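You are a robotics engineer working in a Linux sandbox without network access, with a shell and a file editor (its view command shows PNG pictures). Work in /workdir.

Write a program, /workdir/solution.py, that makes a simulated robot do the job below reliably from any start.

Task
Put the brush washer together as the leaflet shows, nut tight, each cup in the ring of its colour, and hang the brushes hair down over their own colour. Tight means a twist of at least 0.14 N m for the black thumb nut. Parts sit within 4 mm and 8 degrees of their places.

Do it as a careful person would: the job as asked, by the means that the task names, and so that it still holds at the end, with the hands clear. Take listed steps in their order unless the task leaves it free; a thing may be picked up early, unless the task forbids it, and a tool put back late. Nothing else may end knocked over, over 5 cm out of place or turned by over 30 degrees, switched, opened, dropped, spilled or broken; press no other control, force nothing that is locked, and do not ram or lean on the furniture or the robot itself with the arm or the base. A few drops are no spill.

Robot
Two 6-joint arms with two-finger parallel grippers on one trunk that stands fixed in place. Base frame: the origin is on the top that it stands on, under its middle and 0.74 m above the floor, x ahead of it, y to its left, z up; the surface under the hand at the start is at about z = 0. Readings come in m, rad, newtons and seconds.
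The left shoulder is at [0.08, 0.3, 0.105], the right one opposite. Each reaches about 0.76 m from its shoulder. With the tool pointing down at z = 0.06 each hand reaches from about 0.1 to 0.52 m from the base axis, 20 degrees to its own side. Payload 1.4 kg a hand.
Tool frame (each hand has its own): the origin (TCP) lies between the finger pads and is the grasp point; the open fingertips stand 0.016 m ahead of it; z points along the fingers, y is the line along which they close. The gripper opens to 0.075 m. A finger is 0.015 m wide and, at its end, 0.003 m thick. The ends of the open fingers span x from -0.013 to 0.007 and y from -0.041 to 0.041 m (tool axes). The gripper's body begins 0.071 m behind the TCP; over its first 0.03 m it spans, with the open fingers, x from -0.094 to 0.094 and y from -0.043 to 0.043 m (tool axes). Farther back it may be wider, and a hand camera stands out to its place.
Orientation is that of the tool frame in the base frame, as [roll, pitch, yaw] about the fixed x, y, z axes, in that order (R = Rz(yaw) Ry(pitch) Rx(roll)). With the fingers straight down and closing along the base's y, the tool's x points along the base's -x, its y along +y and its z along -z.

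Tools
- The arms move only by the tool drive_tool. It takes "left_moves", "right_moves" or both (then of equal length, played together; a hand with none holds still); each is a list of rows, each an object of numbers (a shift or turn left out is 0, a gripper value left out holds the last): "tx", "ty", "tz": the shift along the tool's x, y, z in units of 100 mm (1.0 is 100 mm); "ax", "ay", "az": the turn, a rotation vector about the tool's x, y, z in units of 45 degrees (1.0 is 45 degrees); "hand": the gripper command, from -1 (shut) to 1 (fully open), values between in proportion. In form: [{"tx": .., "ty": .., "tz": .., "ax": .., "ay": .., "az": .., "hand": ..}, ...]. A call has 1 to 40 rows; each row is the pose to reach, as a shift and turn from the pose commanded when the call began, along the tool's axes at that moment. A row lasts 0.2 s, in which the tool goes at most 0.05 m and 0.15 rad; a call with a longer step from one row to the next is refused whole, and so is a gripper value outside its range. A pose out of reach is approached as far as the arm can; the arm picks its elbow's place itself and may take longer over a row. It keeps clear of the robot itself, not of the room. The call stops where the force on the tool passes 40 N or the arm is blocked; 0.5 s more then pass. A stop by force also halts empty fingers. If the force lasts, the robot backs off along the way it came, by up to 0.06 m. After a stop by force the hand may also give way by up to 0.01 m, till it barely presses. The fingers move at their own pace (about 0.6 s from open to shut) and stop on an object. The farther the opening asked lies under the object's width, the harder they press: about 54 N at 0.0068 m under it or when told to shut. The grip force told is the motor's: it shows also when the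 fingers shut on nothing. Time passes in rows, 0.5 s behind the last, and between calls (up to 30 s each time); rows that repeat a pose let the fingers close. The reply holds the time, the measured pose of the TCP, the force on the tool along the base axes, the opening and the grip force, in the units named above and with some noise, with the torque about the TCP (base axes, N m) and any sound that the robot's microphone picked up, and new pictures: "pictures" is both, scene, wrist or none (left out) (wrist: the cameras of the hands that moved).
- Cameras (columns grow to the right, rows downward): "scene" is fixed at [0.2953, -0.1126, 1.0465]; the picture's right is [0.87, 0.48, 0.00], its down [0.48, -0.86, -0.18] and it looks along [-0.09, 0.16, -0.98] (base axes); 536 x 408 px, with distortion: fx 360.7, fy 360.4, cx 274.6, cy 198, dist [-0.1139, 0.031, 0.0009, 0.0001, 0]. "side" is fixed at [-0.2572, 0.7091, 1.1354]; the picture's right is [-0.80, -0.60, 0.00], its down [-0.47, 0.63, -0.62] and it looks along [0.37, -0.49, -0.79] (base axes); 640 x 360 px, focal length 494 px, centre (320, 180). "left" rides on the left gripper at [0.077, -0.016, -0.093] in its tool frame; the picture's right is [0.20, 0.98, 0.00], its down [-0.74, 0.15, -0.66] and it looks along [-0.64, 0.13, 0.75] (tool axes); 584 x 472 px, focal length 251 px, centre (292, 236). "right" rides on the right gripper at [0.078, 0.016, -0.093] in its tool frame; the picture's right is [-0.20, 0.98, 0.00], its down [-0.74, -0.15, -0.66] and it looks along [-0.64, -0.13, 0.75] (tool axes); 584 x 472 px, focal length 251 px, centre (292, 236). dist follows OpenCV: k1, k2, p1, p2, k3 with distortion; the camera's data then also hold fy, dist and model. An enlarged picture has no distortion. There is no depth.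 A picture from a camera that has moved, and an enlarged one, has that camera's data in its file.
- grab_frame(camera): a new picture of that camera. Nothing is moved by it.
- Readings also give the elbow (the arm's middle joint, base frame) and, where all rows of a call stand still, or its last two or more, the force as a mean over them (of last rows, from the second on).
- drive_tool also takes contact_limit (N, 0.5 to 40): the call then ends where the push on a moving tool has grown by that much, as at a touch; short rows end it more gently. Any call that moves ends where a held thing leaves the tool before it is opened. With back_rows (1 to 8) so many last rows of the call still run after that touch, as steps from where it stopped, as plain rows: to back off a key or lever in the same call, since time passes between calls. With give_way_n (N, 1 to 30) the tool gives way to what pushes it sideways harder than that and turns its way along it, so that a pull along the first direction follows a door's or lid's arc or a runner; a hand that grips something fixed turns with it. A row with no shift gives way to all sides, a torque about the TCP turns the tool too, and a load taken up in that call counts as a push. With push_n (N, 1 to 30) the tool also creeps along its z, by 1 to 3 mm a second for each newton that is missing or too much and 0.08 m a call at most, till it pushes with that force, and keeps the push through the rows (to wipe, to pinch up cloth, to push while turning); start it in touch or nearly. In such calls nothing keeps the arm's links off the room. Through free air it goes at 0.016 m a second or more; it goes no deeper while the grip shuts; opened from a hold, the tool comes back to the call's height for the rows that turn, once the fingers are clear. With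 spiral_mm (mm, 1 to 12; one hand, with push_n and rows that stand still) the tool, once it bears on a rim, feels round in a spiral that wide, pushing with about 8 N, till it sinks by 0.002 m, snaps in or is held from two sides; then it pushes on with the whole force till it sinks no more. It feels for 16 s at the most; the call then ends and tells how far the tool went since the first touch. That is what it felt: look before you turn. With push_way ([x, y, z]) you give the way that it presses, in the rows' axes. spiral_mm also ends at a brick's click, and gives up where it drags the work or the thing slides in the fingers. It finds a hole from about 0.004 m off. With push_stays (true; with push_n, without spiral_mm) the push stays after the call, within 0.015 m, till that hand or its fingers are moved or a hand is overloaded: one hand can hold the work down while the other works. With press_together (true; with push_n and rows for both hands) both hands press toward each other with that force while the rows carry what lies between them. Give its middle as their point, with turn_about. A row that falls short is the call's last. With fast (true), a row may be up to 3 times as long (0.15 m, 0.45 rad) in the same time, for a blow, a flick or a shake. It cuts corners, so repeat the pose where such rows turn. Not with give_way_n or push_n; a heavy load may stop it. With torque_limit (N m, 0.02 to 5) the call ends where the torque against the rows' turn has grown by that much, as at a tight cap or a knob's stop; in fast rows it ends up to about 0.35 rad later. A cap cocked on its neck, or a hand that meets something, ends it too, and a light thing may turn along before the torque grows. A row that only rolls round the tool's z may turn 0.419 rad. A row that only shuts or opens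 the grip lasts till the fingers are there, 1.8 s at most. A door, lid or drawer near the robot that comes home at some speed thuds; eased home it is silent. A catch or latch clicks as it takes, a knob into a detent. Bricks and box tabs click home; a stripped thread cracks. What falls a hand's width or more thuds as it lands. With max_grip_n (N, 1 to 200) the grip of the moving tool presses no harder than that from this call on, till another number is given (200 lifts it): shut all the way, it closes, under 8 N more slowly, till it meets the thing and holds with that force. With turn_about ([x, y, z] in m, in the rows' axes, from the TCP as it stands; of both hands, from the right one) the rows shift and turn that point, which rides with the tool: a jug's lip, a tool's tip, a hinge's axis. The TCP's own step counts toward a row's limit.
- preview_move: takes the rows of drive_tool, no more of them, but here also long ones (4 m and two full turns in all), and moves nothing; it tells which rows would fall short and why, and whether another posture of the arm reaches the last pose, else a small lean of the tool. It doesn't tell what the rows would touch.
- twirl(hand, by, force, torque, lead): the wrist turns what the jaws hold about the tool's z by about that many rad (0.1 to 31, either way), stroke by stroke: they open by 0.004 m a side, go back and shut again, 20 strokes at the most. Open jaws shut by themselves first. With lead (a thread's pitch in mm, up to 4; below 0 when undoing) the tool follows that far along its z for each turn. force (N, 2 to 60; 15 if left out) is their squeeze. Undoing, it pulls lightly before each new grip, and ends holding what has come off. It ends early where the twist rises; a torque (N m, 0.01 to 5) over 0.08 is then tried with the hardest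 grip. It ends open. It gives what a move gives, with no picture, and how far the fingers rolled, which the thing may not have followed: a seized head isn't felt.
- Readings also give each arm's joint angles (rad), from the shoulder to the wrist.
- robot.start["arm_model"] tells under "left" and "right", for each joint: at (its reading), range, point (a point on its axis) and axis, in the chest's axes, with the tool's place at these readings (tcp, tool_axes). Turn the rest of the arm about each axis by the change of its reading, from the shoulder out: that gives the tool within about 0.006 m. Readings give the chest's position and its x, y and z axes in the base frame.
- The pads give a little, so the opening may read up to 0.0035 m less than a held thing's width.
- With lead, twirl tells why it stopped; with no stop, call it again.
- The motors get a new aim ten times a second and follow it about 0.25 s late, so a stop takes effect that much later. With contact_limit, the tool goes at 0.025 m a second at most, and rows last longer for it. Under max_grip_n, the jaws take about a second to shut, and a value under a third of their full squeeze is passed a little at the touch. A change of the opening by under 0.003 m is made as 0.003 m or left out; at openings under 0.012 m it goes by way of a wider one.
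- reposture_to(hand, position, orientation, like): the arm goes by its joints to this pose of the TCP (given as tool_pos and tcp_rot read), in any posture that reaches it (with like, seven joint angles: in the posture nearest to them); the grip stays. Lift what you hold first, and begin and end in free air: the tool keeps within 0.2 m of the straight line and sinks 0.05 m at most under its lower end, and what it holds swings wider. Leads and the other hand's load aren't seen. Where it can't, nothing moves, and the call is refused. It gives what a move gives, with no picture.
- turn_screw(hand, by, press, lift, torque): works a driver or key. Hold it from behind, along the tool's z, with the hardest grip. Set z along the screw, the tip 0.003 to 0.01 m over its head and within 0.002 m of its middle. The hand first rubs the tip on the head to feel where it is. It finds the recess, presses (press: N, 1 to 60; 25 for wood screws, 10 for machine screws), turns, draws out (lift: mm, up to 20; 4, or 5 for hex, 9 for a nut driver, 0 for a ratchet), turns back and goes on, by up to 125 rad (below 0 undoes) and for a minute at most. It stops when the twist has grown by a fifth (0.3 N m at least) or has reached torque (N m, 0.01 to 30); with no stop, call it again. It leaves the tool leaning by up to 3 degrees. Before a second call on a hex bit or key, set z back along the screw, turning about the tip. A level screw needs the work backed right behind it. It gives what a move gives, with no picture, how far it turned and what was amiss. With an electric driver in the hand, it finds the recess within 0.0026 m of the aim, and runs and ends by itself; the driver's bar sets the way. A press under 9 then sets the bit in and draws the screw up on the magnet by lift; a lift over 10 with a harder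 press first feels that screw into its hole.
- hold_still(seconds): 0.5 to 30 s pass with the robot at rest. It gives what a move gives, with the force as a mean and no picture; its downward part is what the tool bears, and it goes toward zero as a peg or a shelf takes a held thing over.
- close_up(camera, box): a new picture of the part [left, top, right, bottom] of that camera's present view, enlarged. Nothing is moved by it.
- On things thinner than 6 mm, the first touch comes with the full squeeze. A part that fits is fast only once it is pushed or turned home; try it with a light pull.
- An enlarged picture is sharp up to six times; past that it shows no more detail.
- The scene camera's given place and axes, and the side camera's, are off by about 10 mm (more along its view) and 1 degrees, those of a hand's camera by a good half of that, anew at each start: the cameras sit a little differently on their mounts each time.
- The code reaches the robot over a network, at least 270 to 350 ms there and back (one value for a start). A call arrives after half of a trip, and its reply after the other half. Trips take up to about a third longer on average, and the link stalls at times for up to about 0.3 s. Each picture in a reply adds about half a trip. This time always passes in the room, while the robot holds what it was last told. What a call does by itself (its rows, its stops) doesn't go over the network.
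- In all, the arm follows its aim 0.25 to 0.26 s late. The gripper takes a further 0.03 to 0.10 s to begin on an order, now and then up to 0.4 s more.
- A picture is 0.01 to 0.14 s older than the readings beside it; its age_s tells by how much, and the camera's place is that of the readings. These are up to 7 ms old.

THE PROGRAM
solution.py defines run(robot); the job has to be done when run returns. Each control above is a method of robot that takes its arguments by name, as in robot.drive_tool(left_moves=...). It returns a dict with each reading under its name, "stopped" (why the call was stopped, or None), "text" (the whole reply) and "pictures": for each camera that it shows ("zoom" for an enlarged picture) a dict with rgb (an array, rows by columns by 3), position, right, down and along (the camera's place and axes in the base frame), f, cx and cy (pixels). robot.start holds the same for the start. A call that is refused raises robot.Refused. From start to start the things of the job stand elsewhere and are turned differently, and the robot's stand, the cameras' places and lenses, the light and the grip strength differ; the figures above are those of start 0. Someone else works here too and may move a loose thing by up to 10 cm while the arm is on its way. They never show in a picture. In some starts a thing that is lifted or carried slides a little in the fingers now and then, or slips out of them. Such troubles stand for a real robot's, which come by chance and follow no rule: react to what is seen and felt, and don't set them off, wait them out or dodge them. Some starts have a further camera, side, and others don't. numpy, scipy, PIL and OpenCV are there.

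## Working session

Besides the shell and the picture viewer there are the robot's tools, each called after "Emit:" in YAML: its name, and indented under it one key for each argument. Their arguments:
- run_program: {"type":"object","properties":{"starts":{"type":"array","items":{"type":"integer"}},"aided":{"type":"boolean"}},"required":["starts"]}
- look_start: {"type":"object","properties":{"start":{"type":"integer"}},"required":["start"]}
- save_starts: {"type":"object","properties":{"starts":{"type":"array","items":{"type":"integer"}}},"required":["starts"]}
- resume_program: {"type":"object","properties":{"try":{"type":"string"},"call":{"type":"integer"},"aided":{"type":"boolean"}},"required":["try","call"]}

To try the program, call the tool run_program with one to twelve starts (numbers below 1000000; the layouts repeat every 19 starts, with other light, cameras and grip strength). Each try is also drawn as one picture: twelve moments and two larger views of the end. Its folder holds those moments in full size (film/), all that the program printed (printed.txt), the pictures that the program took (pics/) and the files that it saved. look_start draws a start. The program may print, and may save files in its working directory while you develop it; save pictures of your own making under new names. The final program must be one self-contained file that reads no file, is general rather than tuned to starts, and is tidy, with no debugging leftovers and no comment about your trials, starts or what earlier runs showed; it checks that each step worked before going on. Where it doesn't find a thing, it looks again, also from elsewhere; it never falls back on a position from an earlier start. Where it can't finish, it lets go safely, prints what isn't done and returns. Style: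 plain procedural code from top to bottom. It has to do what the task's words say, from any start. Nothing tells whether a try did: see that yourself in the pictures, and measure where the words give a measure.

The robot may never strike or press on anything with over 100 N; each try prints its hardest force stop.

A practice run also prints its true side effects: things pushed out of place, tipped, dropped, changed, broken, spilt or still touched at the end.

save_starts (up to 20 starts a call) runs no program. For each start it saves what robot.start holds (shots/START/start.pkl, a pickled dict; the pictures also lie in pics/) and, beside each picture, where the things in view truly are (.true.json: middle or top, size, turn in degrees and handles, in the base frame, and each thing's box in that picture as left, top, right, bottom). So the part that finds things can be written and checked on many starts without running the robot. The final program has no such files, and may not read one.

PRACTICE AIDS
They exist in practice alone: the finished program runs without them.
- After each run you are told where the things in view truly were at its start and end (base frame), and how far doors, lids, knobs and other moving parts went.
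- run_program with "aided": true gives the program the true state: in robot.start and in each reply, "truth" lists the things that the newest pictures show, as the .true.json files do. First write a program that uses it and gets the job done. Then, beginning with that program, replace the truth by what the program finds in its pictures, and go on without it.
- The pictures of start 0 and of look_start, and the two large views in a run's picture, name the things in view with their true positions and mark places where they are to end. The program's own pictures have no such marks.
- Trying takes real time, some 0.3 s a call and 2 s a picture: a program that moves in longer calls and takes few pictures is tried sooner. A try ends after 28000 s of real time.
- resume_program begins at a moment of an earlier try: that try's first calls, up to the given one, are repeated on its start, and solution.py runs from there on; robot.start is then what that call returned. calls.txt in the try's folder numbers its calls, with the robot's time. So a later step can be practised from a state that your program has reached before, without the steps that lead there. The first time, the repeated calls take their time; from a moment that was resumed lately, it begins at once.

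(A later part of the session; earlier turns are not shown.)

```bash
cd /workdir; cat src/5b_calib.py; cat src/7_run.py; sed -n 95,309p src/4c_find.py
```

```text
# ---------------------------------------------------------------- calibration

def calibrate_camera(hand):
    """Find how the camera sits on the hand from pictures of the fingers."""
    arm, sights = ARMS[hand], []
    for opening in (0.03, WIDEST):
        width = set_fingers(hand, opening)
        view = hand_view(hand, carry(tool_pose(hand), [0, 0, -0.008]), 1.25)
        sights.append((dict(view, pose=arm["told_mount"], balls=()), dict(kind="fingers", opening=width)))
    steps = np.arange(-0.0165, 0.017, 0.0015)
    starts = [start for view, fingers in sights
              for start in scan(view, fingers, [(np.eye(4), grid_of(steps, steps, steps))], 0.001, keep=2)]
    fits = [fit(sights, start, [8, 8, 8, 0.5, 0.5, 0.5], np.eye(4), reach=2.5) for start in starts]
    seen, share = max(fits, key=lambda item: item[1])
    dev_note("fingers", hand, share, gap(np.eye(4), seen) / ([MM] * 3 + [DEG] * 3), views=sights, pose=seen)  #DEV
    if share < 0.6:
        raise Trouble(f"the {hand} camera does not show the fingers")
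    arm["mount"] = np.linalg.inv(seen) @ arm["told_mount"]


def view_postures(hand, point, distances, tilts, other_postures=()):
    """Joint angles at which the hand's camera shows the point over the fingers, clear of the other arm."""
    rng = CELL["rng"]
    R = pointing_down(rng.uniform(-np.pi, np.pi, 6000), rng.uniform(*tilts, 6000) * DEG) \
        @ spin(0, rng.uniform(-25, 25, 6000) * DEG)
    ahead = ARMS[hand]["mount"][:3, 3] + np.outer(rng.uniform(*distances, 6000), [-0.36, 0, 0.93])
    q = joints_for(hand, frame(R, point - np.einsum("nij,nj->ni", R, ahead)))
    q = q[(joint_room(q) > 0.1) & (q[:, 2] > STRETCHED) & (np.abs(q[:, 4]) < 1.3) & (np.abs(q[:, 5]) < 1.7)]
    for posture in (None, *other_postures):
        q = q[room_between_arms(hand, q, posture) > 0.055]
    return q[:200][clearances(hand, q[:200], WIDEST, floor=HEADROOM).min(1) > 0.02] if len(q) else q


def viewpoints(hand, point, count, distances=(0.2, 0.3)):
    """Some postures to look at the point from, unlike each other; none if it cannot be seen."""
    q = view_postures(hand, point, distances, (-30, 50))
    chosen = [q[length(q - READY).argmin()]] if len(q) else []
    while 0 < len(chosen) < count:
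        chosen.append(q[length((q[:, None] - chosen) * [2, 2, 2, 1.5, 1, 0.7]).min(1).argmax()])
    ordered = chosen[:1]
    for _ in chosen[1:]:
        ordered.append(min((c for c in chosen if not any(c is d for d in ordered)),
                           key=lambda c: length(c - ordered[-1])))
    return ordered


def solve_arm(hand, sightings, mount):
    """Fit joint offsets, shoulder and camera to the base as seen from several postures. Returns the worst miss."""
    arm, base = ARMS[hand], THINGS["base"]["pose"]
    q, seen = (np.array(column) for column in zip(*sightings))
    spread = np.r_[np.array([0.5, 0.5, 1, 3, 1.5, 2.5]) * DEG, [0.01] * 3, [0.0006] * 3, [0.25 * DEG] * 3,
                   0.04, 0.04, 4 * DEG]
    noise = np.r_[0.0005, 0.0005, 0.0007, [0.25 * DEG] * 3]

    def unpack(x):
        x = x * spread
        return x[:6], SHOULDERS[hand] + x[6:9], mount @ nudge(x[9:15]), base @ nudge([*x[15:17], 0, 0, 0, x[17]])

    def misses(x):
        offsets, origin, camera, pose = unpack(x)
        at_ready = links(READY + offsets)[3][:3, 3] + origin - links(READY)[3][:3, 3] - SHOULDERS[hand]
        return np.r_[(gap(pose, shifted(links(q + offsets)[3], origin) @ camera @ seen) / noise).ravel(),
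                     x, at_ready / 0.004]

    solution = least_squares(misses, np.zeros(len(spread)), max_nfev=30)
    arm["offsets"], arm["origin"], arm["mount"], pose = unpack(solution.x)
    note_pose("base", pose)
    dev_note("solve", hand, len(q), np.abs(solution.fun[:6 * len(q)]).max(), arm["offsets"] / DEG, (arm["origin"] - SHOULDERS[hand]) / MM, solution.x[9:15], pose[:2, 3] / MM)  #DEV
    return np.abs(solution.fun[:6 * len(q)]).max()


def calibrate_arm(hand):
    """Look at the base from several sides to learn where the tool truly is at given readings."""
    arm, base = ARMS[hand], THINGS["base"]
    mount, sightings = arm["mount"], []
    arm.update(offsets=np.zeros(6), origin=SHOULDERS[hand])
    try:
        postures = viewpoints(hand, base["pose"][:3, 3], 5)
        if not postures:
            raise Trouble(f"the {hand} camera cannot be brought over the base")
        for q in postures:
            travel(hand, q)
            view = hand_view(hand, base["pose"][:3, 3], 1.3)
            reach = 0.06 if len(sightings) < 2 else 0.03
            steps = np.arange(-reach, reach + 1e-6, 0.004)
            trials = [(turned_about(base["pose"], base["pose"][:3, 3], turn * DEG),
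                       grid_of(steps, steps, np.arange(-2, 3) * reach / 4)) for turn in (-6, 0, 6)]
            pose = search(view, "base", trials, 0.004, [15, 15, 15, 5, 5, 5])[1]
            if pose is None:
                raise Trouble("the base is not where it was")
            pose = fit([(view, base)], pose, [15, 15, 15, 5, 5, 5], reach=2)[0]
            sightings.append((arm["q"], np.linalg.inv(view["pose"]) @ pose))
            if solve_arm(hand, sightings, mount) > 8:
                raise Trouble("the views of the base do not agree")
    except Trouble:
        arm.update(offsets=np.zeros(6), origin=SHOULDERS[hand], mount=mount)
        raise


def steps_left():
    """What is still to do, in the leaflet's order: (what in words, function, thing)."""
    steps = []
    for name, thing in THINGS.items():
        if thing["host"] and not thing["seated"]:
            steps.append((f"fit in the {name}", fit_in, name))
        if name == "nut" and not CELL["tight"]:
            steps.append(("tighten the nut", tighten, name))
    return steps


def attempt(words, step, *arguments):
    """Do a step, and say so if it does not work. Returns whether it did."""
    try:
        step(*arguments)
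        return True
    except (Trouble, ValueError, IndexError) as trouble:
        print(f"Trying to {words}: {trouble}.")
        dev_trouble(arguments[-1] if arguments else "", trouble)  #DEV
        return False


def take_step(step, name):
    for hand in HANDS:
        if ARMS[hand]["watches"]:
            rest(hand)
    if THINGS["base"]["lost"]:
        find("base")
    step(name)


def assemble():
    """Work at the first step that is left until none is, or until one has been tried too often."""
    tried = []
    while steps_left() and tried.count(steps_left()[0]) < 20:
        words, step, name = steps_left()[0]
        tried.append((words, step, name))
        dev_mark(words)  #DEV
        attempt(words, take_step, step, name)


def clear_hands():
    """Put down what is still held, and take the arms out of the way."""
    for hand in HANDS:
        for step in (lay_down, lay_down, lower_and_let_go):
            if ARMS[hand]["holds"]:
                attempt("put down what is held", step, hand, ARMS[hand]["holds"])
    for hand in HANDS * 2:
        attempt(f"rest the {hand} arm", rest, hand)


def run(robot):
    start_up(robot)
    if any(attempt("get to know the table", prepare) for _ in range(3)):
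        assemble()
    clear_hands()
    print("Not done: " + ", ".join(words for words, *_ in steps_left()) if steps_left() else "All done.")
        if min(np.median(length(colours - colours_at(view, spots + side * sideways))) for side in (-1, 1)) < 0.15:
            return False
    own = COLOURS.index(thing["colour"])
    return np.median(hues[:, own] - np.delete(hues, own, 1).max(1)) > (0 if len(hues) > 20 and kind == "cup" else 0.2)


def faces_like_the_nut(view, pose):
    """Whether the nut's flat side, if this pose turns it to the eye, shows as an even grey."""
    if (view["pose"][:3, 3] - pose[:3, 3]) @ pose[:3, 2] < 0.04:
        return True
    rings = [colours_at(view, carry(pose, circle(radius, 16, "any", 24)[:, :3] * MM)) for radius in (5.5, 7, 8.5, 10)]
    return np.percentile(np.ptp(np.mean(rings, 2), axis=0), 75) < 0.11


def ends_like_the_post(view, pose):
    """Whether a lying bar ends where the post does, with the table showing on both sides of the stud."""
    flat = frame(spin(2, heading(pose[:3, 2])), pose[:3, 3])

    def stands_out(along, across):
        spots = grid_of(along, across, [0.0]) * MM
        aside = np.where(spots[:, 1:2] < 0, -1, 1) * [0, 0.022, 0] + spots * [1, 0, 1]
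        return np.median(length(colours_at(view, carry(flat, spots)) - colours_at(view, carry(flat, aside))))

    body = stands_out(np.arange(10, 90, 5), [-5, -1, 1, 5])
    ends = max(stands_out([118, 121, 124, 127], [-6.5, 6.5]), stands_out([-13, -11, -9], [-5, -1, 1, 5]))
    return ends < 0.75 * body


def is_taken(name, pose, eye):
    """Whether another thing of its kind is known to be at this pose or, seen from the eye, along a part of it."""
    kind = THINGS[name]["kind"]
    others = [thing["pose"] for other, thing in THINGS.items()
              if other != name and thing["kind"] == kind and thing["pose"] is not None]

    def overlap(other):
        own, its = unit(carry(pose, SPINE) - eye), carry(other, SPINE) - eye
        return (length(np.cross(own[:, None], its)).min(1) < 0.007).sum()

    return any(length(core_of(kind, other) - core_of(kind, pose)) < 0.02 or kind == "brush" and overlap(other) > 6
               for other in others)


def search(view, name, trials, grain, spread, guess=None):
    """The thing in this view, going by trial poses and a guess: (share of its outline, pose or None)."""
    thing = THINGS[name]
    kind = thing["kind"]

    def possible(pose, sure=False):
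        eye = view["pose"][:3, 3]
        some_bar = kind == "post" and not sure and guess is None and abs(unit(eye - pose[:3, 3]) @ pose[:3, 2]) < 0.5
        misleading = sum(length((place - core_of(kind, pose))[:2]) < 0.015 for place in thing["misled"]) > 1
        return not (misleading or is_taken(name, pose, eye) or some_bar and not ends_like_the_post(view, pose))

    def starts():
        yield from [] if guess is None else [guess]
        nearby = grid_of(np.arange(-6, 7), np.arange(-6, 7), [0]) * grain * 0.6
        twins = sum(other["kind"] == kind for other in THINGS.values())
        for pose in scan(view, thing, trials, grain, 3 + twins, possible):
            yield scan(view, thing, [(pose, nearby)], grain, 1)[0]

    best = (GOOD_FITS[kind] if guess is None else 0.52, None)
    for start in starts():
        pivot = frame(p=core_of(kind, start))
        pose, share = fit([(view, thing)], start, spread, pivot, solids_round(name), reach=1.5 * grain / MM)
        dev_candidate(view, name, pose, share)  #DEV
        if kind == "nut" and thing["fell"] and not faces_like_the_nut(view, pose):
            continue
        if share > best[0] and possible(pose, share > 0.85) and has_its_colour(view, thing, pose):
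            best = (share + 0.08 * (start is guess), pose)
        if best[0] > 0.85:
            break
    return best if best[1] is not None else (0, None)


def table_spots(step):
    """Points on the table within reach of the arms."""
    spots = grid_of(np.arange(0.02, 0.69, step), np.arange(-0.45, 0.65, step), [0.0])
    if THINGS["leaflet"]["pose"] is not None:
        x, y, _ = carry(np.linalg.inv(THINGS["leaflet"]["pose"]), spots).T
        spots = spots[(x < 0) | (y > 0.2)]
    return spots[np.minimum(*[length(spots - SHOULDERS[hand]) for hand in HANDS]) < 0.7]


def likely_poses(view, thing, stance, spots):
    """Trials for the thing in this stance, at those of the spots where the picture has its colours."""
    kind, look = thing["kind"], LOOKS[thing["kind"]]
    if kind == "cup" and stance:
        look = dict(marks=[[0, 0, 12]], shade=None, by=0.1)
    shade = SHADES[look["shade"] or thing["colour"]]
    table = np.median(colours_at(view, spots), 0)
    turns, trials = resting_poses(kind, stance), []
    if kind == "brush" and not thing["fell"]:
        turns = shifted(turns, (RACK - turns[0, 2, 3]) * UP)
    if kind in ("post", "brush"):
        middle = colours_at(view, spots + carry(turns[0], np.array(look["marks"][0]) * MM)) - table
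        grey = np.abs(middle @ np.array([SHADES["red"], SHADES["yellow"]]).T - 0.08).max(1) < 0.16
        spots = spots[(middle @ shade > look["by"]) & (grey | bool(thing["colour"]))]
    for turn in turns:
        likely, marks = spots, carry(turn, np.array(look["marks"]) * MM)
        for mark in marks:
            likely = likely[(colours_at(view, likely + mark) - table) @ shade > look["by"]]
        for spot in look.get("beside", []):
            step = colours_at(view, likely + marks[0]) - colours_at(view, likely + carry(turn, np.array(spot) * MM))
            likely = likely[step @ shade > 0.1]
        trials.append((turn, likely))
    return trials


def search_table(view, name, unknown_height=False):
    """Look for the thing wherever the view shows the table; if it fell, in all stances and on other things too."""
    thing = THINGS[name]
    kind, spots = thing["kind"], table_spots(0.003)
    spots = spots[in_picture(view, project(view, spots))]
    for solid in [] if thing["fell"] else solids_round(name):
        for height in [RACK + 0.004] if kind == "brush" else [0.004, 0.022]:
            spots = spots[distance_to(solid, spots + height * UP) > 0.003]
    if not len(spots):
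        return None
    found = []
    for slope in slopes_to_try(thing):
        height = 30 if unknown_height else 10 if thing["fell"] else 3 if slope else 0
        lean = 4 if thing["fell"] and "leaning" in LOOKS[kind] else 0.3
        oriented = slope % 180 > 0 or len(LOOKS[kind]["headings"]) > 1
        trials = likely_poses(view, thing, slope, spots)
        found.append(search(view, name, trials, 0.003, [6, 6, height, lean, lean, 6 * oriented]))
    pose = max(found, key=lambda item: item[0])[1]
    if pose is not None and (thing["fell"] or kind == "brush" and CELL["rack"]):
        return come_to_rest(view, name, pose)
    return pose


def come_to_rest(view, name, pose):
    """The pose moved along the line of sight until the thing lies on the table, or on what is under it."""
    kind = THINGS[name]["kind"]
    core = core_of(kind, pose)
    if kind == "brush" and lies_in_rack(along_sight(view, pose, core, RACK)):
        return along_sight(view, pose, core, RACK)
    poses = np.array([along_sight(view, pose, core, core[2] - lowest_point(kind, pose) + rise)
                      for rise in np.arange(0, 0.15, 0.002)])
    return poses[np.argmax(room_of(name, poses) > -0.004)]


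def along_sight(view, pose, point, height):
    """The pose moved along the line of sight until this point of it is at that height."""
    sight = point - view["pose"][:3, 3]
    return shifted(pose, sight * (height - point[2]) / sight[2])


def search_near(view, name, loose=False):
    """Look for the thing where it should be. loose: the camera's place is known only roughly."""
    thing = THINGS[name]
    kind, pose = thing["kind"], thing["pose"]
    oriented = is_lying(pose) or len(LOOKS[kind]["headings"]) > 1
    steps = np.arange(-0.02, 0.0201, 0.002)
    shifts = grid_of(steps, steps, [-0.008, 0.0, 0.008])
    lean = 5 if thing["fell"] else 1 if loose or is_lying(pose) else 0.3
    found = []
    for guess in [pose, pose @ POST_REVERSED] if kind == "post" else [pose]:
        trials = [(turned_about(guess, core_of(kind, guess), turn * DEG), shifts)
                  for turn in ([0, -4, 4] if oriented else [0])]
        found.append(search(view, name, trials, 0.002, [6, 6, 5, lean, lean, 5 * oriented], guess))
    for slope in slopes_to_try(thing) if thing["fell"] else []:
        turns = resting_poses(kind, slope)
        trials = [(shifted(turn, core_of(kind, pose) - core_of(kind, turn)), shifts) for turn in turns
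                  if kind not in ("brush", "post") or abs(turn[:2, 2] @ pose[:2, 2]) > 0.8]
        found.append(search(view, name, trials, 0.002, [6, 6, 5, lean, lean, 8]))
    return max(found, key=lambda item: item[0])[1]


def find_leaflet(view):
    shifts = grid_of(np.arange(0.4, 0.68, 0.007), np.arange(-0.2, 0.3, 0.007), [0.0])
    trials = [(frame(spin(2, turn * DEG)), shifts) for turn in range(-12, 13, 3)]
    fits = [fit([(view, THINGS["leaflet"])], start, [8, 8, 3, 1, 3, 3], reach=10)
            for start in scan(view, THINGS["leaflet"], trials, 0.008)]
    pose, share = max(fits, key=lambda item: item[1])
    dev_candidate(view, "leaflet", pose, share)  #DEV
    return pose if share > 0.4 else None


def note_pose(name, pose):
    """Remember where a thing is; what is seated on the base goes along with it."""
    if name == "base" and THINGS[name]["pose"] is not None:
        change = pose @ np.linalg.inv(THINGS[name]["pose"])
        for thing in THINGS.values():
            if thing["seated"]:
                thing["pose"] = change @ thing["pose"]
    THINGS[name]["pose"] = pose


def level(pose, height=0.0):
    return frame(spin(2, heading(pose[:3, 0])), [*pose[:2, 3], height])


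def note_area():
    found = [body_of(thing["kind"], thing["pose"])[:, :2] for name, thing in THINGS.items()
             if thing["pose"] is not None and name != "leaflet"]
    if found:
        CELL["area"] = ConvexHull(np.vstack(found)).equations


def lies_in_rack(pose):
    """Whether a brush at this pose is in one row with those that were found in the rack."""
    middle = pose[:3, 3] + 0.085 * pose[:3, 2]
    return any(at[:3, 0] @ pose[:3, 2] > 0.995 and (np.abs((middle - at[:3, 3]) @ at[:3, :2]) < [0.012, 0.11]).all()
               for at, *_ in CELL["rack"][::3])


def note_rack():
    """The rack is known from the brushes that lie in it."""
    brushes = [thing["pose"] for thing in THINGS.values() if thing["racked"] and thing["pose"] is not None]
    tips = [frame(spin(2, heading(pose[:3, 2])), pose[:3, 3] * [1, 1, 0]) for pose in brushes]
    CELL["rack"] = [block(half, 16, 0, top, tip @ frame(p=[x * MM, 0, 0]))
                    for tip in tips for x, half, top in ((85, 40, 5), (57, 4, 22), (114, 4, 22))]
```

```bash
cd /workdir; R=runs/041_start184; sed -n '150,158p;184,192p;262,330p' $R/log.txt | cut -c1-200; ls $R | head -60 | tr '\n' ' '; sed -n 1,90p $R/cands.txt | cut -c1-170; grep -c align runs/041_*/log.txt runs/039_*/log.txt
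```

```text
[239 469s cpu50] checked grid for the yellow cup 2 0.53 [0.5 1.3 0.9 0.5] rel[0.1 0.6 0.8] tilt0
[239 469s cpu50] MARK fit in the post
[242 478s cpu51] route right 0 2
[244 482s cpu51] seen post 0.98 moved [ 10.6 -19.1  -1.4] [-0.2  1.4  0.1] err[ 2.  -0.6 -1. ] tilt90
[244 482s cpu51] TROUBLE post the post has been moved
[244 482s cpu51] MARK fit in the post
[247 485s cpu52] seen post 0.85 moved [-0.1 -0.   0.7] [-0.2 -0.  -0.2] err[ 1.9 -0.6 -0.4] tilt90
[250 492s cpu52] gripped post right 17.30 [ 1.2 -0.6 -0.7 -0.   0.   0.1] tilt/lean [-45.2   0.2]
[252 494s cpu52] held post 1 0.96 [-0.9 -0.2  0.5  0.5  0.4  0.6] rel[-1.9 -1.7  0.8] tilt89 mytilt 89.51
[276 536s cpu57] MARK fit in the hanger
[277 539s cpu58] route left 119 3
[279 550s cpu58] route right 0 2
[283 564s cpu58] seen hanger 0.97 moved [ 12.6 -20.4  -0.4] [ 0.   0.1 -1.2] err[-0.8 -0.1 -0.4] tilt0
[283 564s cpu58] TROUBLE hanger the hanger has been moved
[283 564s cpu58] MARK fit in the hanger
[286 568s cpu59] seen hanger 0.97 moved [-0.2 -0.2  0.3] [ 0.2 -0.1 -0. ] err[-1.  -0.3 -0.1] tilt0
[289 575s cpu59] gripped hanger left 30.00 [2.  0.1 0.6 0.  0.4 0. ] tilt/lean [-16.2   0. ]
[291 577s cpu59] held hanger 1 0.91 [ 0.4 -0.4  0.2  0.1  0.1 -0.1] rel[-0.3 -1.5  0.3] tilt1 mytilt 0.93
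[413 872s cpu69] turned 39.16
[415 874s cpu69] seen base 0.82 moved [-0.1 -0.6  0.2] [-0.   0.  -0.1] err[ 1.  -1.9 -0.6] tilt0
[415 874s cpu69] checked nut 1 0.88 [0.  0.3 0.3 1. ] rel[0.8 1.1 0.6] tilt0
[415 874s cpu69] MARK fit in the first blue brush
[416 876s cpu70] route left 0 2
[418 879s cpu70] seen first blue brush 0.83 moved [ 17.1 -12.6  -8.3] [ 0.2  0.9 -0. ] err[ 2.5  5.1 -8. ] tilt90
[418 879s cpu70] TROUBLE first blue brush the first blue brush has been moved
[418 879s cpu70] MARK fit in the first blue brush
[419 881s cpu70] route left 5 2
[429 887s cpu75] survey missing []
[432 903s cpu76] TROUBLE first blue brush the first blue brush is not where it was
[432 903s cpu76] MARK fit in the first blue brush
[435 909s cpu76] seen first blue brush 0.95 moved [0. 0. 0.] [-0. -0. -0.] err[-16.5  16.3   0. ] tilt90
[438 916s cpu80] TROUBLE first blue brush the first blue brush is not where it was
[438 916s cpu80] MARK fit in the first blue brush
[439 916s cpu81] checked first blue brush 0 0.00 [0.  0.  0.  0.1] rel[ 107.1 -225.4  107.9] tilt90
[442 927s cpu81] seen base 0.78 moved [-0.3 -2.6 -1.3] [ 0.  -0.3 -0.1] err[ 0.6 -4.6 -1.9] tilt0
[442 927s cpu81] checked first blue brush 1 0.18 [ 1.3 -0.2  1.2  2.1] rel[ 110.1 -228.3  109.3] tilt90
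[442 927s cpu81] checked first blue brush 1 0.20 [-0.2 -0.3  0.2  0.3] rel[ 113.  -226.2  108.3] tilt90
[445 931s cpu81] seen base 0.71 moved [ 2.8 -0.1  0. ] [ 0.2 -0.3  0.1] err[ 3.3 -4.8 -1.9] tilt0
[445 931s cpu82] checked first blue brush 1 0.12 [0.8 0.5 0.8 0.2] rel[ 107.8 -224.7  109.1] tilt90
[445 931s cpu82] checked first blue brush 1 0.12 [-0.5 -0.2 -0.5  0.8] rel[  99.2 -233.9  107.8] tilt90
[446 933s cpu82] route left 4 2
[448 937s cpu82] seen base 0.75 moved [0.5 0.  0.5] [-0.3  0.3 -0.2] err[ 3.9 -4.7 -1.3] tilt0
[448 937s cpu82] checked first blue brush 1 0.11 [-0.  -0.3  0.   0.6] rel[ 106.2 -226.5  108.2] tilt90
[448 937s cpu82] checked first blue brush 1 0.16 [-0.1 -0.3  0.4  0.7] rel[ 102.9 -220.9  108.5] tilt90
[448 937s cpu82] TROUBLE first blue brush the first blue brush is not in its seat
[448 937s cpu83] MARK fit in the first blue brush
[449 939s cpu83] route left 5 2
[511 1115s cpu114] seen first blue brush 1.00 moved [0. 0. 0.] [-0.  0. -0.] err[-5.8 -0.6  5.9] tilt90
[512 1121s cpu114] route left 2 2
[514 1125s cpu119] seen first blue brush 0.76 moved [14.8  7.7 -4. ] [-2.7 -4.1  0. ] err[ 9.7  1.1 -2.1] tilt90
[514 1125s cpu119] TROUBLE first blue brush the first blue brush has been moved
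[514 1125s cpu119] MARK fit in the first blue brush
[525 1138s cpu124] survey missing []
[528 1153s cpu124] TROUBLE first blue brush the first blue brush is not where it was
[528 1153s cpu125] MARK fit in the first blue brush
[531 1159s cpu125] seen first blue brush 0.95 moved [0. 0. 0.] [-0. -0.  0.] err[-16.5  16.4   0. ] tilt90
[534 1166s cpu129] TROUBLE first blue brush the first blue brush is not where it was
[534 1166s cpu129] MARK fit in the first blue brush
[535 1166s cpu130] checked first blue brush 0 0.00 [0.  0.  0.  0.4] rel[ 106.5 -225.5  108.1] tilt90
[540 1183s cpu130] seen base 0.82 moved [-3.2  8.2 -1.3] [ 0.3 -0.  -0.1] err[ 0.7  3.4 -2.6] tilt0
[540 1183s cpu130] checked first blue brush 1 0.26 [-0.8  0.4 -0.   1.1] rel[ 106.5 -227.   108.1] tilt90
[540 1183s cpu130] checked first blue brush 1 0.26 [-0.8  0.4 -0.   1.1] rel[ 106.5 -227.   108.1] tilt90
[543 1188s cpu131] seen base 0.73 moved [ 2.1  1.6 -0.6] [ 0.3 -0.1 -0.2] err[ 2.8  4.9 -3.2] tilt0
[543 1188s cpu131] checked first blue brush 1 0.08 [-0.3  0.4  0.5  0.6] rel[ 106.5 -226.7  108.6] tilt90
[543 1188s cpu131] checked first blue brush 1 0.12 [-1.7  0.4 -1.   1.3] rel[  95.8 -235.1  107. ] tilt90
[546 1193s cpu131] seen base 0.79 moved [ 1.2 -1.   2.7] [-0.2  0.   0.5] err[ 4.   4.  -0.5] tilt0
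[546 1193s cpu131] checked first blue brush 1 0.21 [ 0.4 -1.1 -2.2  1.3] rel[ 105.5 -226.9  105.8] tilt90
[546 1193s cpu131] checked first blue brush 1 0.17 [ 0.4 -0.3 -1.   1.4] rel[  97.5 -231.1  107.1] tilt90
[546 1193s cpu131] TROUBLE first blue brush the first blue brush is not in its seat
[546 1193s cpu131] MARK fit in the first blue brush
[604 1347s cpu151] seen first blue brush 0.90 moved [0. 0. 0.] [ 0. -0. -0.] err[-24.4 -19.7 147.6] tilt90
[604 1347s cpu151] clear left 0.00 20.00 [ -0.4  80.6  30.   30.   23.4 438.9  -3.7  98.9  30.   30.   28.6 438.9]
[605 1352s cpu152] clear left 0.00 20.00 [ -3.4  98.4  30.   30.   28.3 438.8   5.4 116.7  30.   30.   28.2 439. ]
[607 1355s cpu152] route left 8 3
[609 1359s cpu155] TROUBLE first blue brush the first blue brush is not where it was
[609 1359s cpu155] MARK fit in the first blue brush
[620 1369s cpu161] survey missing []
[623 1385s cpu161] TROUBLE first blue brush the first blue brush is not where it was
[623 1385s cpu161] MARK fit in the first blue brush
[626 1391s cpu162] seen first blue brush 0.95 moved [0. 0. 0.] [ 0.  0. -0.] err[-16.5  16.3   0. ] tilt90
[629 1398s cpu166] TROUBLE first blue brush the first blue brush is not where it was
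[629 1398s cpu166] MARK fit in the first blue brush
[630 1398s cpu166] checked first blue brush 0 0.00 [0.  0.  0.  0.5] rel[ 106.5 -226.   108.1] tilt90
[633 1410s cpu167] seen base 0.82 moved [-3.6 -7.2  0.2] [ 0.1  0.1 -0.1] err[ 0.4 -3.3 -0.3] tilt0
[633 1410s cpu167] checked first blue brush 1 0.19 [ 1.4 -0.8  1.5  2.4] rel[ 109.4 -229.9  109.5] tilt90
[633 1410s cpu167] checked first blue brush 1 0.18 [ 0.1 -0.6  0.5  1.1] rel[ 108.9 -231.9  108.5] tilt90
[636 1414s cpu167] seen base 0.73 moved [ 3.2 -1.1 -1. ] [-0.1 -0.  -0.1] err[ 3.5 -4.4 -1.2] tilt0
calls.txt cands.txt ck0057.pkl ck0067.pkl ck0085.pkl ck0097.pkl ck0113.pkl ck0123.pkl ck0139.pkl ck0153.pkl ck0173.pkl ck0185.pkl ck0205.pkl ck0215.pkl ck0239.pkl ck0244.pkl ck0252.pkl ck0276.pkl ck0283.pkl ck0291.pkl ck0315.pkl ck0327.pkl ck0344.pkl ck0415.pkl ck0418.pkl ck0432.pkl ck0438.pkl ck0448.pkl ck0514.pkl ck0528.pkl ck0534.pkl ck0546.pkl ck0609.pkl ck0623.pkl ck0629.pkl ck0639.pkl ck0652.pkl ck0666.pkl ck0672.pkl ck0684.pkl ck0699.pkl ck0713.pkl ck0719.pkl film film.png log.txt pics printed.txt replies.txt s0013_survey.pkl s0060_seen.pkl s0062_seen.pkl s0067_held0.pkl s0070_seen.pkl s0074_held0.pkl s0074_held1.pkl s0074_held2.pkl s0078_seen.pkl s0080_held0.pkl s0080_held1.pkl 13 base 0.98 [274.7  72.9 -14.7]
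13 leaflet 1.0 [481.3 -11.    3.7]
13 base 0.98 [274.8  71.3   0. ]
13 blue cup 0.98 [90.7 36.5  0. ]
13 red cup 0.91 [399.4 -90.1   0. ]
13 yellow cup 0.94 [ 339.7 -221.4    0. ]
13 grid for the blue cup 0.88 [ 404.1 -310.7    0. ]
13 grid for the red cup 0.95 [ 218.7 -147.1    0. ]
13 grid for the yellow cup 0.88 [ 61.5 -97.    0. ]
13 hanger 1.0 [427.6 316.4   0. ]
13 first blue brush 0.96 [297.8 303.2  22.1]
13 second blue brush 0.95 [277.5 395.3  22.1]
13 first red brush 0.93 [284.2 364.6  22.2]
13 second red brush 0.99 [311.1 242.2  21.5]
13 first yellow brush 0.96 [290.9 333.8  22.3]
13 second yellow brush 0.96 [304.5 272.8  21.4]
13 post 0.61 [411.5 104.3   8.7]
   post colour [0.0, 0.0]
13 post 0.49 [405.  -23.8   8.5]
13 post 0.25 [409.5  98.    7.9]
13 post 0.28 [ 291.3 -366.5    8.5]
13 nut 1.0 [196.8 -61.6   0. ]
20 base 0.98 [283.1  42.8   2.7]
23 base 0.99 [288.4  50.1   4.8]
26 base 0.92 [286.2  50.6   1.6]
29 base 0.98 [280.7  48.9  -3. ]
32 base 0.98 [286.1  52.3   0.2]
35 base 0.92 [274.8  71.4   0. ]
42 base 0.98 [280.8  77.   11.3]
45 base 0.97 [288.4  60.3   3.1]
48 base 0.93 [288.7  59.1   0.8]
51 base 0.93 [281.3  57.2  -0.8]
54 base 0.98 [283.1  58.3   1. ]
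57 base 0.92 [274.9  71.3   0. ]
60 blue cup 0.1 [90.4 35.2  2.4]
60 blue cup 0.83 [99.8 29.7  0.4]
62 blue cup 0.85 [100.5  29.6   0.9]
70 base 0.89 [285.4  56.9   0.3]
73 base 0.87 [283.1  51.6  -1.7]
78 base 0.88 [284.9  56.9   0.6]
79 base 0.86 [283.1  51.8  -1.7]
84 base 0.96 [285.2  57.2  -0.1]
85 base 0.87 [283.2  51.8  -1.6]
90 red cup 0.05 [399.2 -91.   -0.8]
90 red cup 0.94 [ 403.7 -107.8   -2.1]
92 red cup 0.96 [ 404.  -108.4   -2.3]
101 base 0.93 [283.   58.7  -0.4]
108 base 0.88 [284.6  57.9   0.4]
113 base 0.9 [284.7  58.   -0.5]
116 yellow cup 0.16 [ 339.9 -227.3    1.4]
116 yellow cup 0.85 [ 339.4 -237.6   -2.8]
118 yellow cup 0.84 [ 338.9 -237.5   -3.1]
126 base 0.9 [282.6  58.4  -0.9]
129 base 0.83 [286.2  49.1  -2. ]
132 base 0.81 [282.2  58.   -1. ]
133 base 0.81 [286.4  49.2  -2.1]
138 base 0.87 [282.8  58.4  -0.7]
139 base 0.82 [286.5  49.2  -2.1]
146 grid for the blue cup 0.14 [ 403.9 -310.8   -2.3]
146 grid for the blue cup 0.81 [ 399.7 -328.7   -0.4]
148 grid for the blue cup 0.83 [ 399.7 -329.8   -0.2]
156 base 0.87 [284.6  58.6  -1.1]
159 base 0.68 [283.1  51.   -1.5]
159 base 0.7 [283.1  50.8  -1.6]
159 base 0.7 [283.2  50.6  -1.7]
159 base 0.71 [283.1  51.   -1.4]
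164 base 0.82 [284.6  58.7  -0.4]
165 base 0.65 [283.   51.1  -1.3]
165 base 0.67 [283.   51.1  -1.3]
165 base 0.66 [283.1  50.9  -1.5]
172 base 0.82 [284.2  59.   -0.4]
173 base 0.7 [283.   51.   -1.8]
173 base 0.7 [283.   50.9  -1.8]
173 base 0.7 [283.   50.9  -1.9]
178 grid for the red cup 0.12 [ 217.5 -147.5   -1.4]
178 grid for the red cup 0.81 [ 221.4 -158.4    1.9]
180 grid for the red cup 0.88 [ 221.4 -158.8    1.4]
188 base 0.76 [284.6  60.   -0.7]
188 base 0.76 [284.6  60.   -0.7]
191 base 0.63 [286.   54.7  -6.5]
191 base 0.62 [286.2  54.5  -6.7]
191 base 0.63 [285.9  54.8  -6.5]
196 base 0.75 [284.9  59.9   0.2]
196 base 0.76 [284.9  59.9   0.2]
196 base 0.45 [288.1  61.   -2.8]
197 base 0.6 [285.4  55.3  -6.1]
197 base 0.59 [285.6  55.1  -6.3]
197 base 0.59 [285.3  55.4  -6. ]
197 base 0.29 [275.8  68.3   2.9]
204 base 0.77 [284.6  59.8   0. ]
runs/041_start166/log.txt:2
runs/041_start167/log.txt:2
runs/041_start168/log.txt:2
runs/041_start169/log.txt:2
runs/041_start170/log.txt:2
runs/041_start171/log.txt:2
runs/041_start172/log.txt:2
runs/041_start173/log.txt:2
runs/041_start174/log.txt:2
runs/041_start175/log.txt:2
runs/041_start176/log.txt:2
runs/041_start184/log.txt:0
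runs/039_start134/log.txt:2
runs/039_start135/log.txt:2
runs/039_start145/log.txt:2
runs/039_start146/log.txt:2
runs/039_start147/log.txt:2
runs/039_start148/log.txt:2
runs/039_start149/log.txt:2
runs/039_start150/log.txt:2
runs/039_start151/log.txt:2
runs/039_start152/log.txt:2
runs/039_start154/log.txt:2
runs/039_start155/log.txt:2
```

View /workdir/runs/041_start184/film.png

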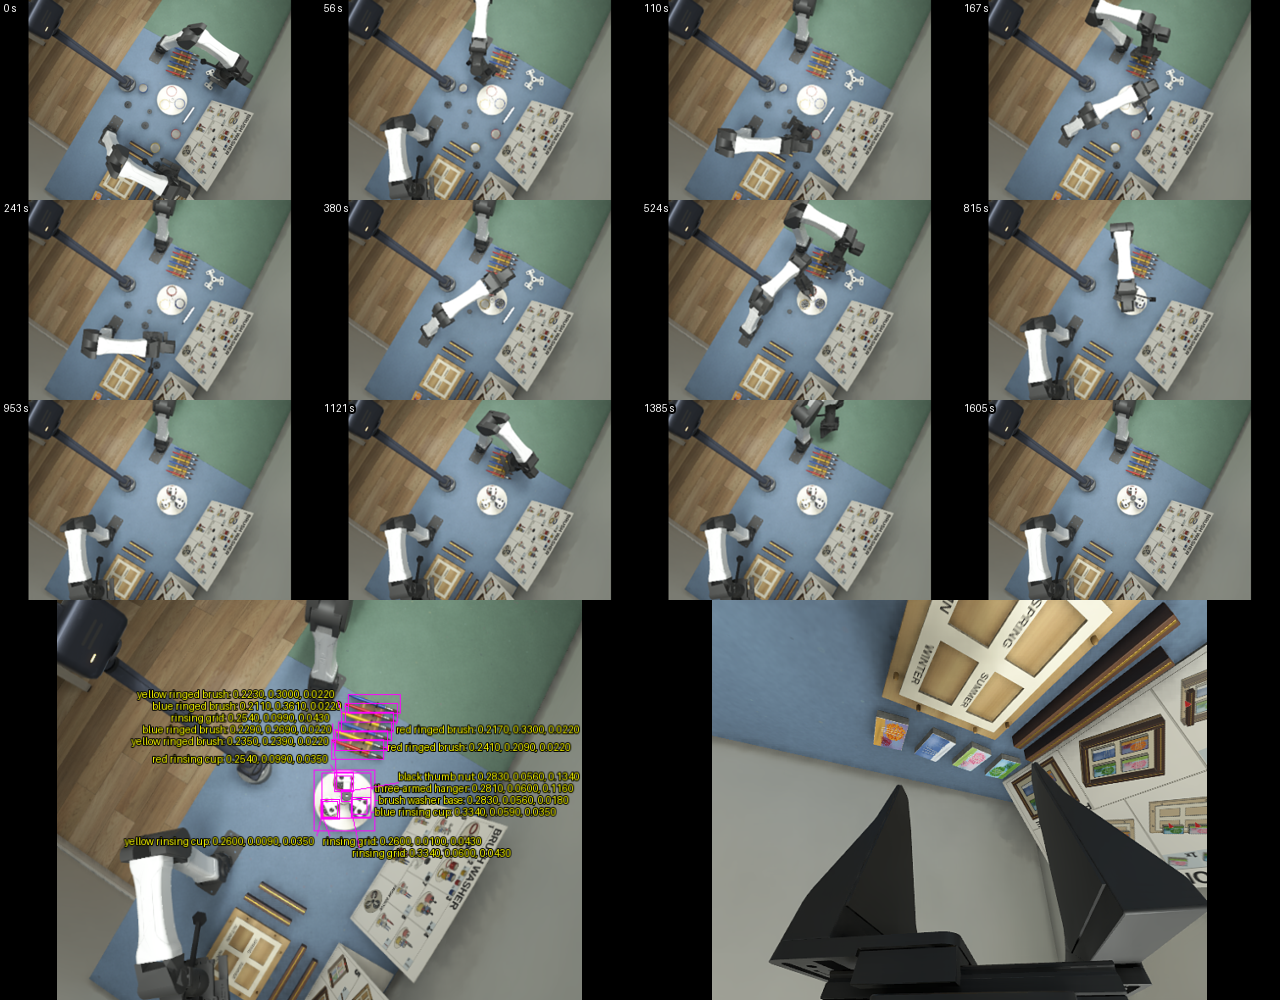

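```bash
cd /workdir; R=runs/041_start184; sed -n 1,97p src/4c_find.py; ls $R/pics/*.png | head -30 | tr '\n' ' '; ls $R/v00* | head -20; grep -n "def scene_view" -A22 src/4*.py
```

```text
# ---------------------------------------------------------------- finding things

# core: height of the thing's middle on its axis; stances: slopes of that axis, in degrees from the
# vertical, at which it rests on the table, the usual one first; leaning: slopes at which it may lean on
# other things; headings: the turns to try; marks, shade, by: spots on it, the first at its middle, and
# how they stand out from the table; beside: darker spots next to it.
LOOKS = {
    "base": dict(core=12, stances=[0], headings=np.arange(0, 360, 10),
                 marks=[[-76, 0, 12], [38, 66, 12], [38, -66, 12], [-55, 0, 12]], shade="white", by=0.1),
    "cup": dict(core=22, stances=[0, 90, 180], headings=[0], marks=[[0, 0, 45]], shade="white", by=0.0),
    "grid": dict(core=7, stances=[0, 109], headings=[0], marks=[[0, 0, 7]], shade="dark", by=0.08),
    "nut": dict(core=11, stances=[0, 46, 90, 180], leaning=[22, 68, 112, 135, 158], headings=[0],
                marks=[[0, 0, 13]], shade="dark", by=0.08),
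    "hanger": dict(core=20, stances=[0], headings=np.arange(0, 120, 6),
                   marks=[[52, 0, 10], [-26, 45, 10], [-26, -45, 10]], shade="white", by=0.12),
    "post": dict(core=55, stances=[90], headings=np.arange(0, 360, 4),
                 marks=[[0, -8, 55], [0, -8, 10], [0, -8, 88]], shade="white", by=0.05,
                 beside=[[15, 0, 55], [-15, 0, 55], [0, 0, -7], [0, 0, 122], [15, 0, 10], [-15, 0, 10]]),
    "brush": dict(core=90, stances=[90], leaning=[70, 80, 100, 110], headings=np.arange(0, 360, 5),
                  marks=[[0, 0, 90], [0, 0, 60], [0, 0, 53], [0, 0, 67]], shade=None, by=0.2),
}
RACK = 0.022  # height of a brush's axis in the rack
SPINE = np.outer(np.arange(0, 171, 5) * MM, UP)  # points on a brush's axis
POST_REVERSED = frame(spin(0, np.pi), [0, 0, 0.126])
# The share of a thing's outline that a picture has to show: of a loose thing, and of one in its seat.
GOOD_FITS = {"base": 0.5, "cup": 0.55, "grid": 0.62, "nut": 0.7, "hanger": 0.6, "post": 0.45, "brush": 0.62}
SEATED_FITS = {"cup": 0.5, "grid": 0.45, "nut": 0.58, "hanger": 0.58, "post": 0.58, "brush": 0.45}


def core_of(kind, pose):
    return pose[..., :3, 3] + LOOKS[kind]["core"] * MM * pose[..., :3, 2]


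def onto_table(kind, poses):
    """The shifts that set the thing on the table, with its middle over the origin."""
    return -core_of(kind, poses) * [1, 1, 0] - lowest_point(kind, poses)[..., None] * UP


def resting_poses(kind, stance):
    """The thing at rest over the origin, turned every way."""
    headings = LOOKS[kind]["headings"]
    if stance % 180 and len(headings) == 1:
        headings = np.arange(0, 360, 12)
    poses = frame(spin(2, np.multiply(headings, DEG)) @ spin(1, stance * DEG) @ spin(2, -90 * DEG))
    return shifted(poses, onto_table(kind, poses))


def slopes_to_try(thing):
    look = LOOKS[thing["kind"]]
    return look["stances"] + look.get("leaning", []) if thing["fell"] else look["stances"][:1]


def stance_of(kind, pose):
    return min(LOOKS[kind]["stances"], key=lambda stance: abs(stance * DEG - np.arccos(pose[2, 2].clip(-1, 1))))


def is_lying(pose):
    return abs(pose[2, 2]) < 0.95


def turned_about(pose, point, angle):
    """The pose turned about the vertical through a point."""
    return frame(spin(2, angle), point) @ frame(p=-point) @ pose


def colours_at(view, points):
    pixels = project(view, points)
    column, row = pixels.clip(0, view["size"] - 1).astype(int).T
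    return np.log(view["image"][row, column] + 30)


def has_its_colour(view, thing, pose):
    """Whether a cup or a brush's handle is of the right colour, or the post's shaft evenly grey."""
    kind = thing["kind"]
    if kind not in ("cup", "brush", "post"):
        return True
    if kind != "cup":
        spots = np.outer(np.arange(52, 160, 3) if kind == "brush" else np.arange(10, 90, 3), UP)
    elif (view["pose"][:3, 3] - pose[:3, 3]) @ pose[:3, 2] > 0.055:
        spots = circle(26, 45, "any", 40)[:, :3]
    else:
        spots = circle(12, 12, "any", 20)[:, :3]
    spots = carry(pose, spots * MM)
    spots = spots[in_picture(view, project(view, spots)) & ~hidden(spots, view["pose"][:3, 3], [], view["balls"])]
    if len(spots) < 5:
        return False
    colours = colours_at(view, spots)
    hues = colours @ np.array([SHADES[colour] for colour in COLOURS]).T
    if kind == "post":
        dev_post(np.percentile(np.abs(hues).max(1), 75), np.percentile(length(np.diff(colours, axis=0)), 75))  #DEV
        tint, flecks = np.abs(hues).max(1), length(np.diff(colours, axis=0))
        return np.percentile(tint, 75) < 0.3 and np.percentile(flecks, 75) < 0.2
    if kind == "brush":
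        sideways = 0.01 * unit(np.cross(pose[:3, 2], view["pose"][:3, 3] - pose[:3, 3]))
        if min(np.median(length(colours - colours_at(view, spots + side * sideways))) for side in (-1, 1)) < 0.15:
            return False
    own = COLOURS.index(thing["colour"])
runs/041_start184/pics/000_left.png runs/041_start184/pics/000_right.png runs/041_start184/pics/000_scene.png runs/041_start184/pics/000_side.png runs/041_start184/pics/006_zoom.png runs/041_start184/pics/007_zoom.png runs/041_start184/pics/009_zoom.png runs/041_start184/pics/010_zoom.png runs/041_start184/pics/011_zoom.png runs/041_start184/pics/012_zoom.png runs/041_start184/pics/013_zoom.png runs/041_start184/pics/014_zoom.png runs/041_start184/pics/015_zoom.png runs/041_start184/pics/018_zoom.png runs/041_start184/pics/020_zoom.png runs/041_start184/pics/024_zoom.png runs/041_start184/pics/028_zoom.png runs/041_start184/pics/032_zoom.png runs/041_start184/pics/036_zoom.png runs/041_start184/pics/040_zoom.png runs/041_start184/pics/044_zoom.png runs/041_start184/pics/046_zoom.png runs/041_start184/pics/049_zoom.png runs/041_start184/pics/053_zoom.png runs/041_start184/pics/057_zoom.png runs/041_start184/pics/061_zoom.png runs/041_start184/pics/064_zoom.png runs/041_start184/pics/069_zoom.png runs/041_start184/pics/073_zoom.png runs/041_start184/pics/077_zoom.png runs/041_start184/v0013_survey.jpg
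runs/041_start184/v0017_fingers.jpg
runs/041_start184/v0020_solve.jpg
runs/041_start184/v0023_solve.jpg
runs/041_start184/v0026_solve.jpg
runs/041_start184/v0029_solve.jpg
runs/041_start184/v0032_solve.jpg
runs/041_start184/v0039_fingers.jpg
runs/041_start184/v0042_solve.jpg
runs/041_start184/v0045_solve.jpg
runs/041_start184/v0048_solve.jpg
runs/041_start184/v0051_solve.jpg
runs/041_start184/v0054_solve.jpg
runs/041_start184/v0060_seen_blue_cup.jpg
runs/041_start184/v0062_seen_blue_cup.jpg
runs/041_start184/v0067_held0_blue_cup.jpg
runs/041_start184/v0070_seen_base.jpg
runs/041_start184/v0074_held0_blue_cup.jpg
runs/041_start184/v0074_held1_blue_cup.jpg
runs/041_start184/v0074_held2_blue_cup.jpg
src/4b_sight.py:61:def scene_view(point=None):
src/4b_sight.py-62-    """A new picture of the scene camera: enlarged round a point, or all of it pieced together."""
src/4b_sight.py-63-    if point is not None:
src/4b_sight.py-64-        return view_of(enlarged("scene", CELL["scene"], point, 3), CELL["scene"])
src/4b_sight.py-65-    lens = CELL["lenses"]["scene"]
src/4b_sight.py-66-    size, (cx, cy) = lens["size"], 3 * lens["centre"]
src/4b_sight.py-67-    whole = dict(rgb=np.zeros((*(size[::-1] * 3), 3), np.float32), f=2.8 * lens["f"], cx=cx, cy=cy)
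src/4b_sight.py-68-    for corner in grid_of(*np.outer(size, [0.32, 0, 0.64])):
src/4b_sight.py-69-        box = [*corner.tolist(), *(corner + 0.36 * size).tolist()]
src/4b_sight.py-70-        tile = CELL["robot"].close_up(camera="scene", box=box)["pictures"]["zoom"]
src/4b_sight.py-71-        scale = whole["f"] / tile["f"]
src/4b_sight.py-72-        shift = [whole[c] - 0.5 - scale * (tile[c] - 0.5) for c in ("cx", "cy")]
src/4b_sight.py-73-        layer = cv2.warpAffine(np.dstack([tile["rgb"], np.ones(size[::-1])]).astype(np.float32),
src/4b_sight.py-74-                               np.c_[scale * np.eye(2), shift], tuple(3 * size))
src/4b_sight.py-75-        covered, filled = layer[..., 3] > 0.999, whole["rgb"].any(2)
src/4b_sight.py-76-        both = covered & filled
src/4b_sight.py-77-        gain = np.median((whole["rgb"][both] + 1) / (layer[both, :3] + 1), 0) if both.any() else 1
src/4b_sight.py-78-        whole["rgb"][covered & ~filled] = gain * layer[covered & ~filled, :3]
src/4b_sight.py-79-    return view_of(whole, CELL["scene"])
src/4b_sight.py-80-
src/4b_sight.py-81-
src/4b_sight.py-82-def across_edges(view, points):
src/4b_sight.py-83-    """Pixels of the edge points, and the picture's directions across the edges, out of the thing."""
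```

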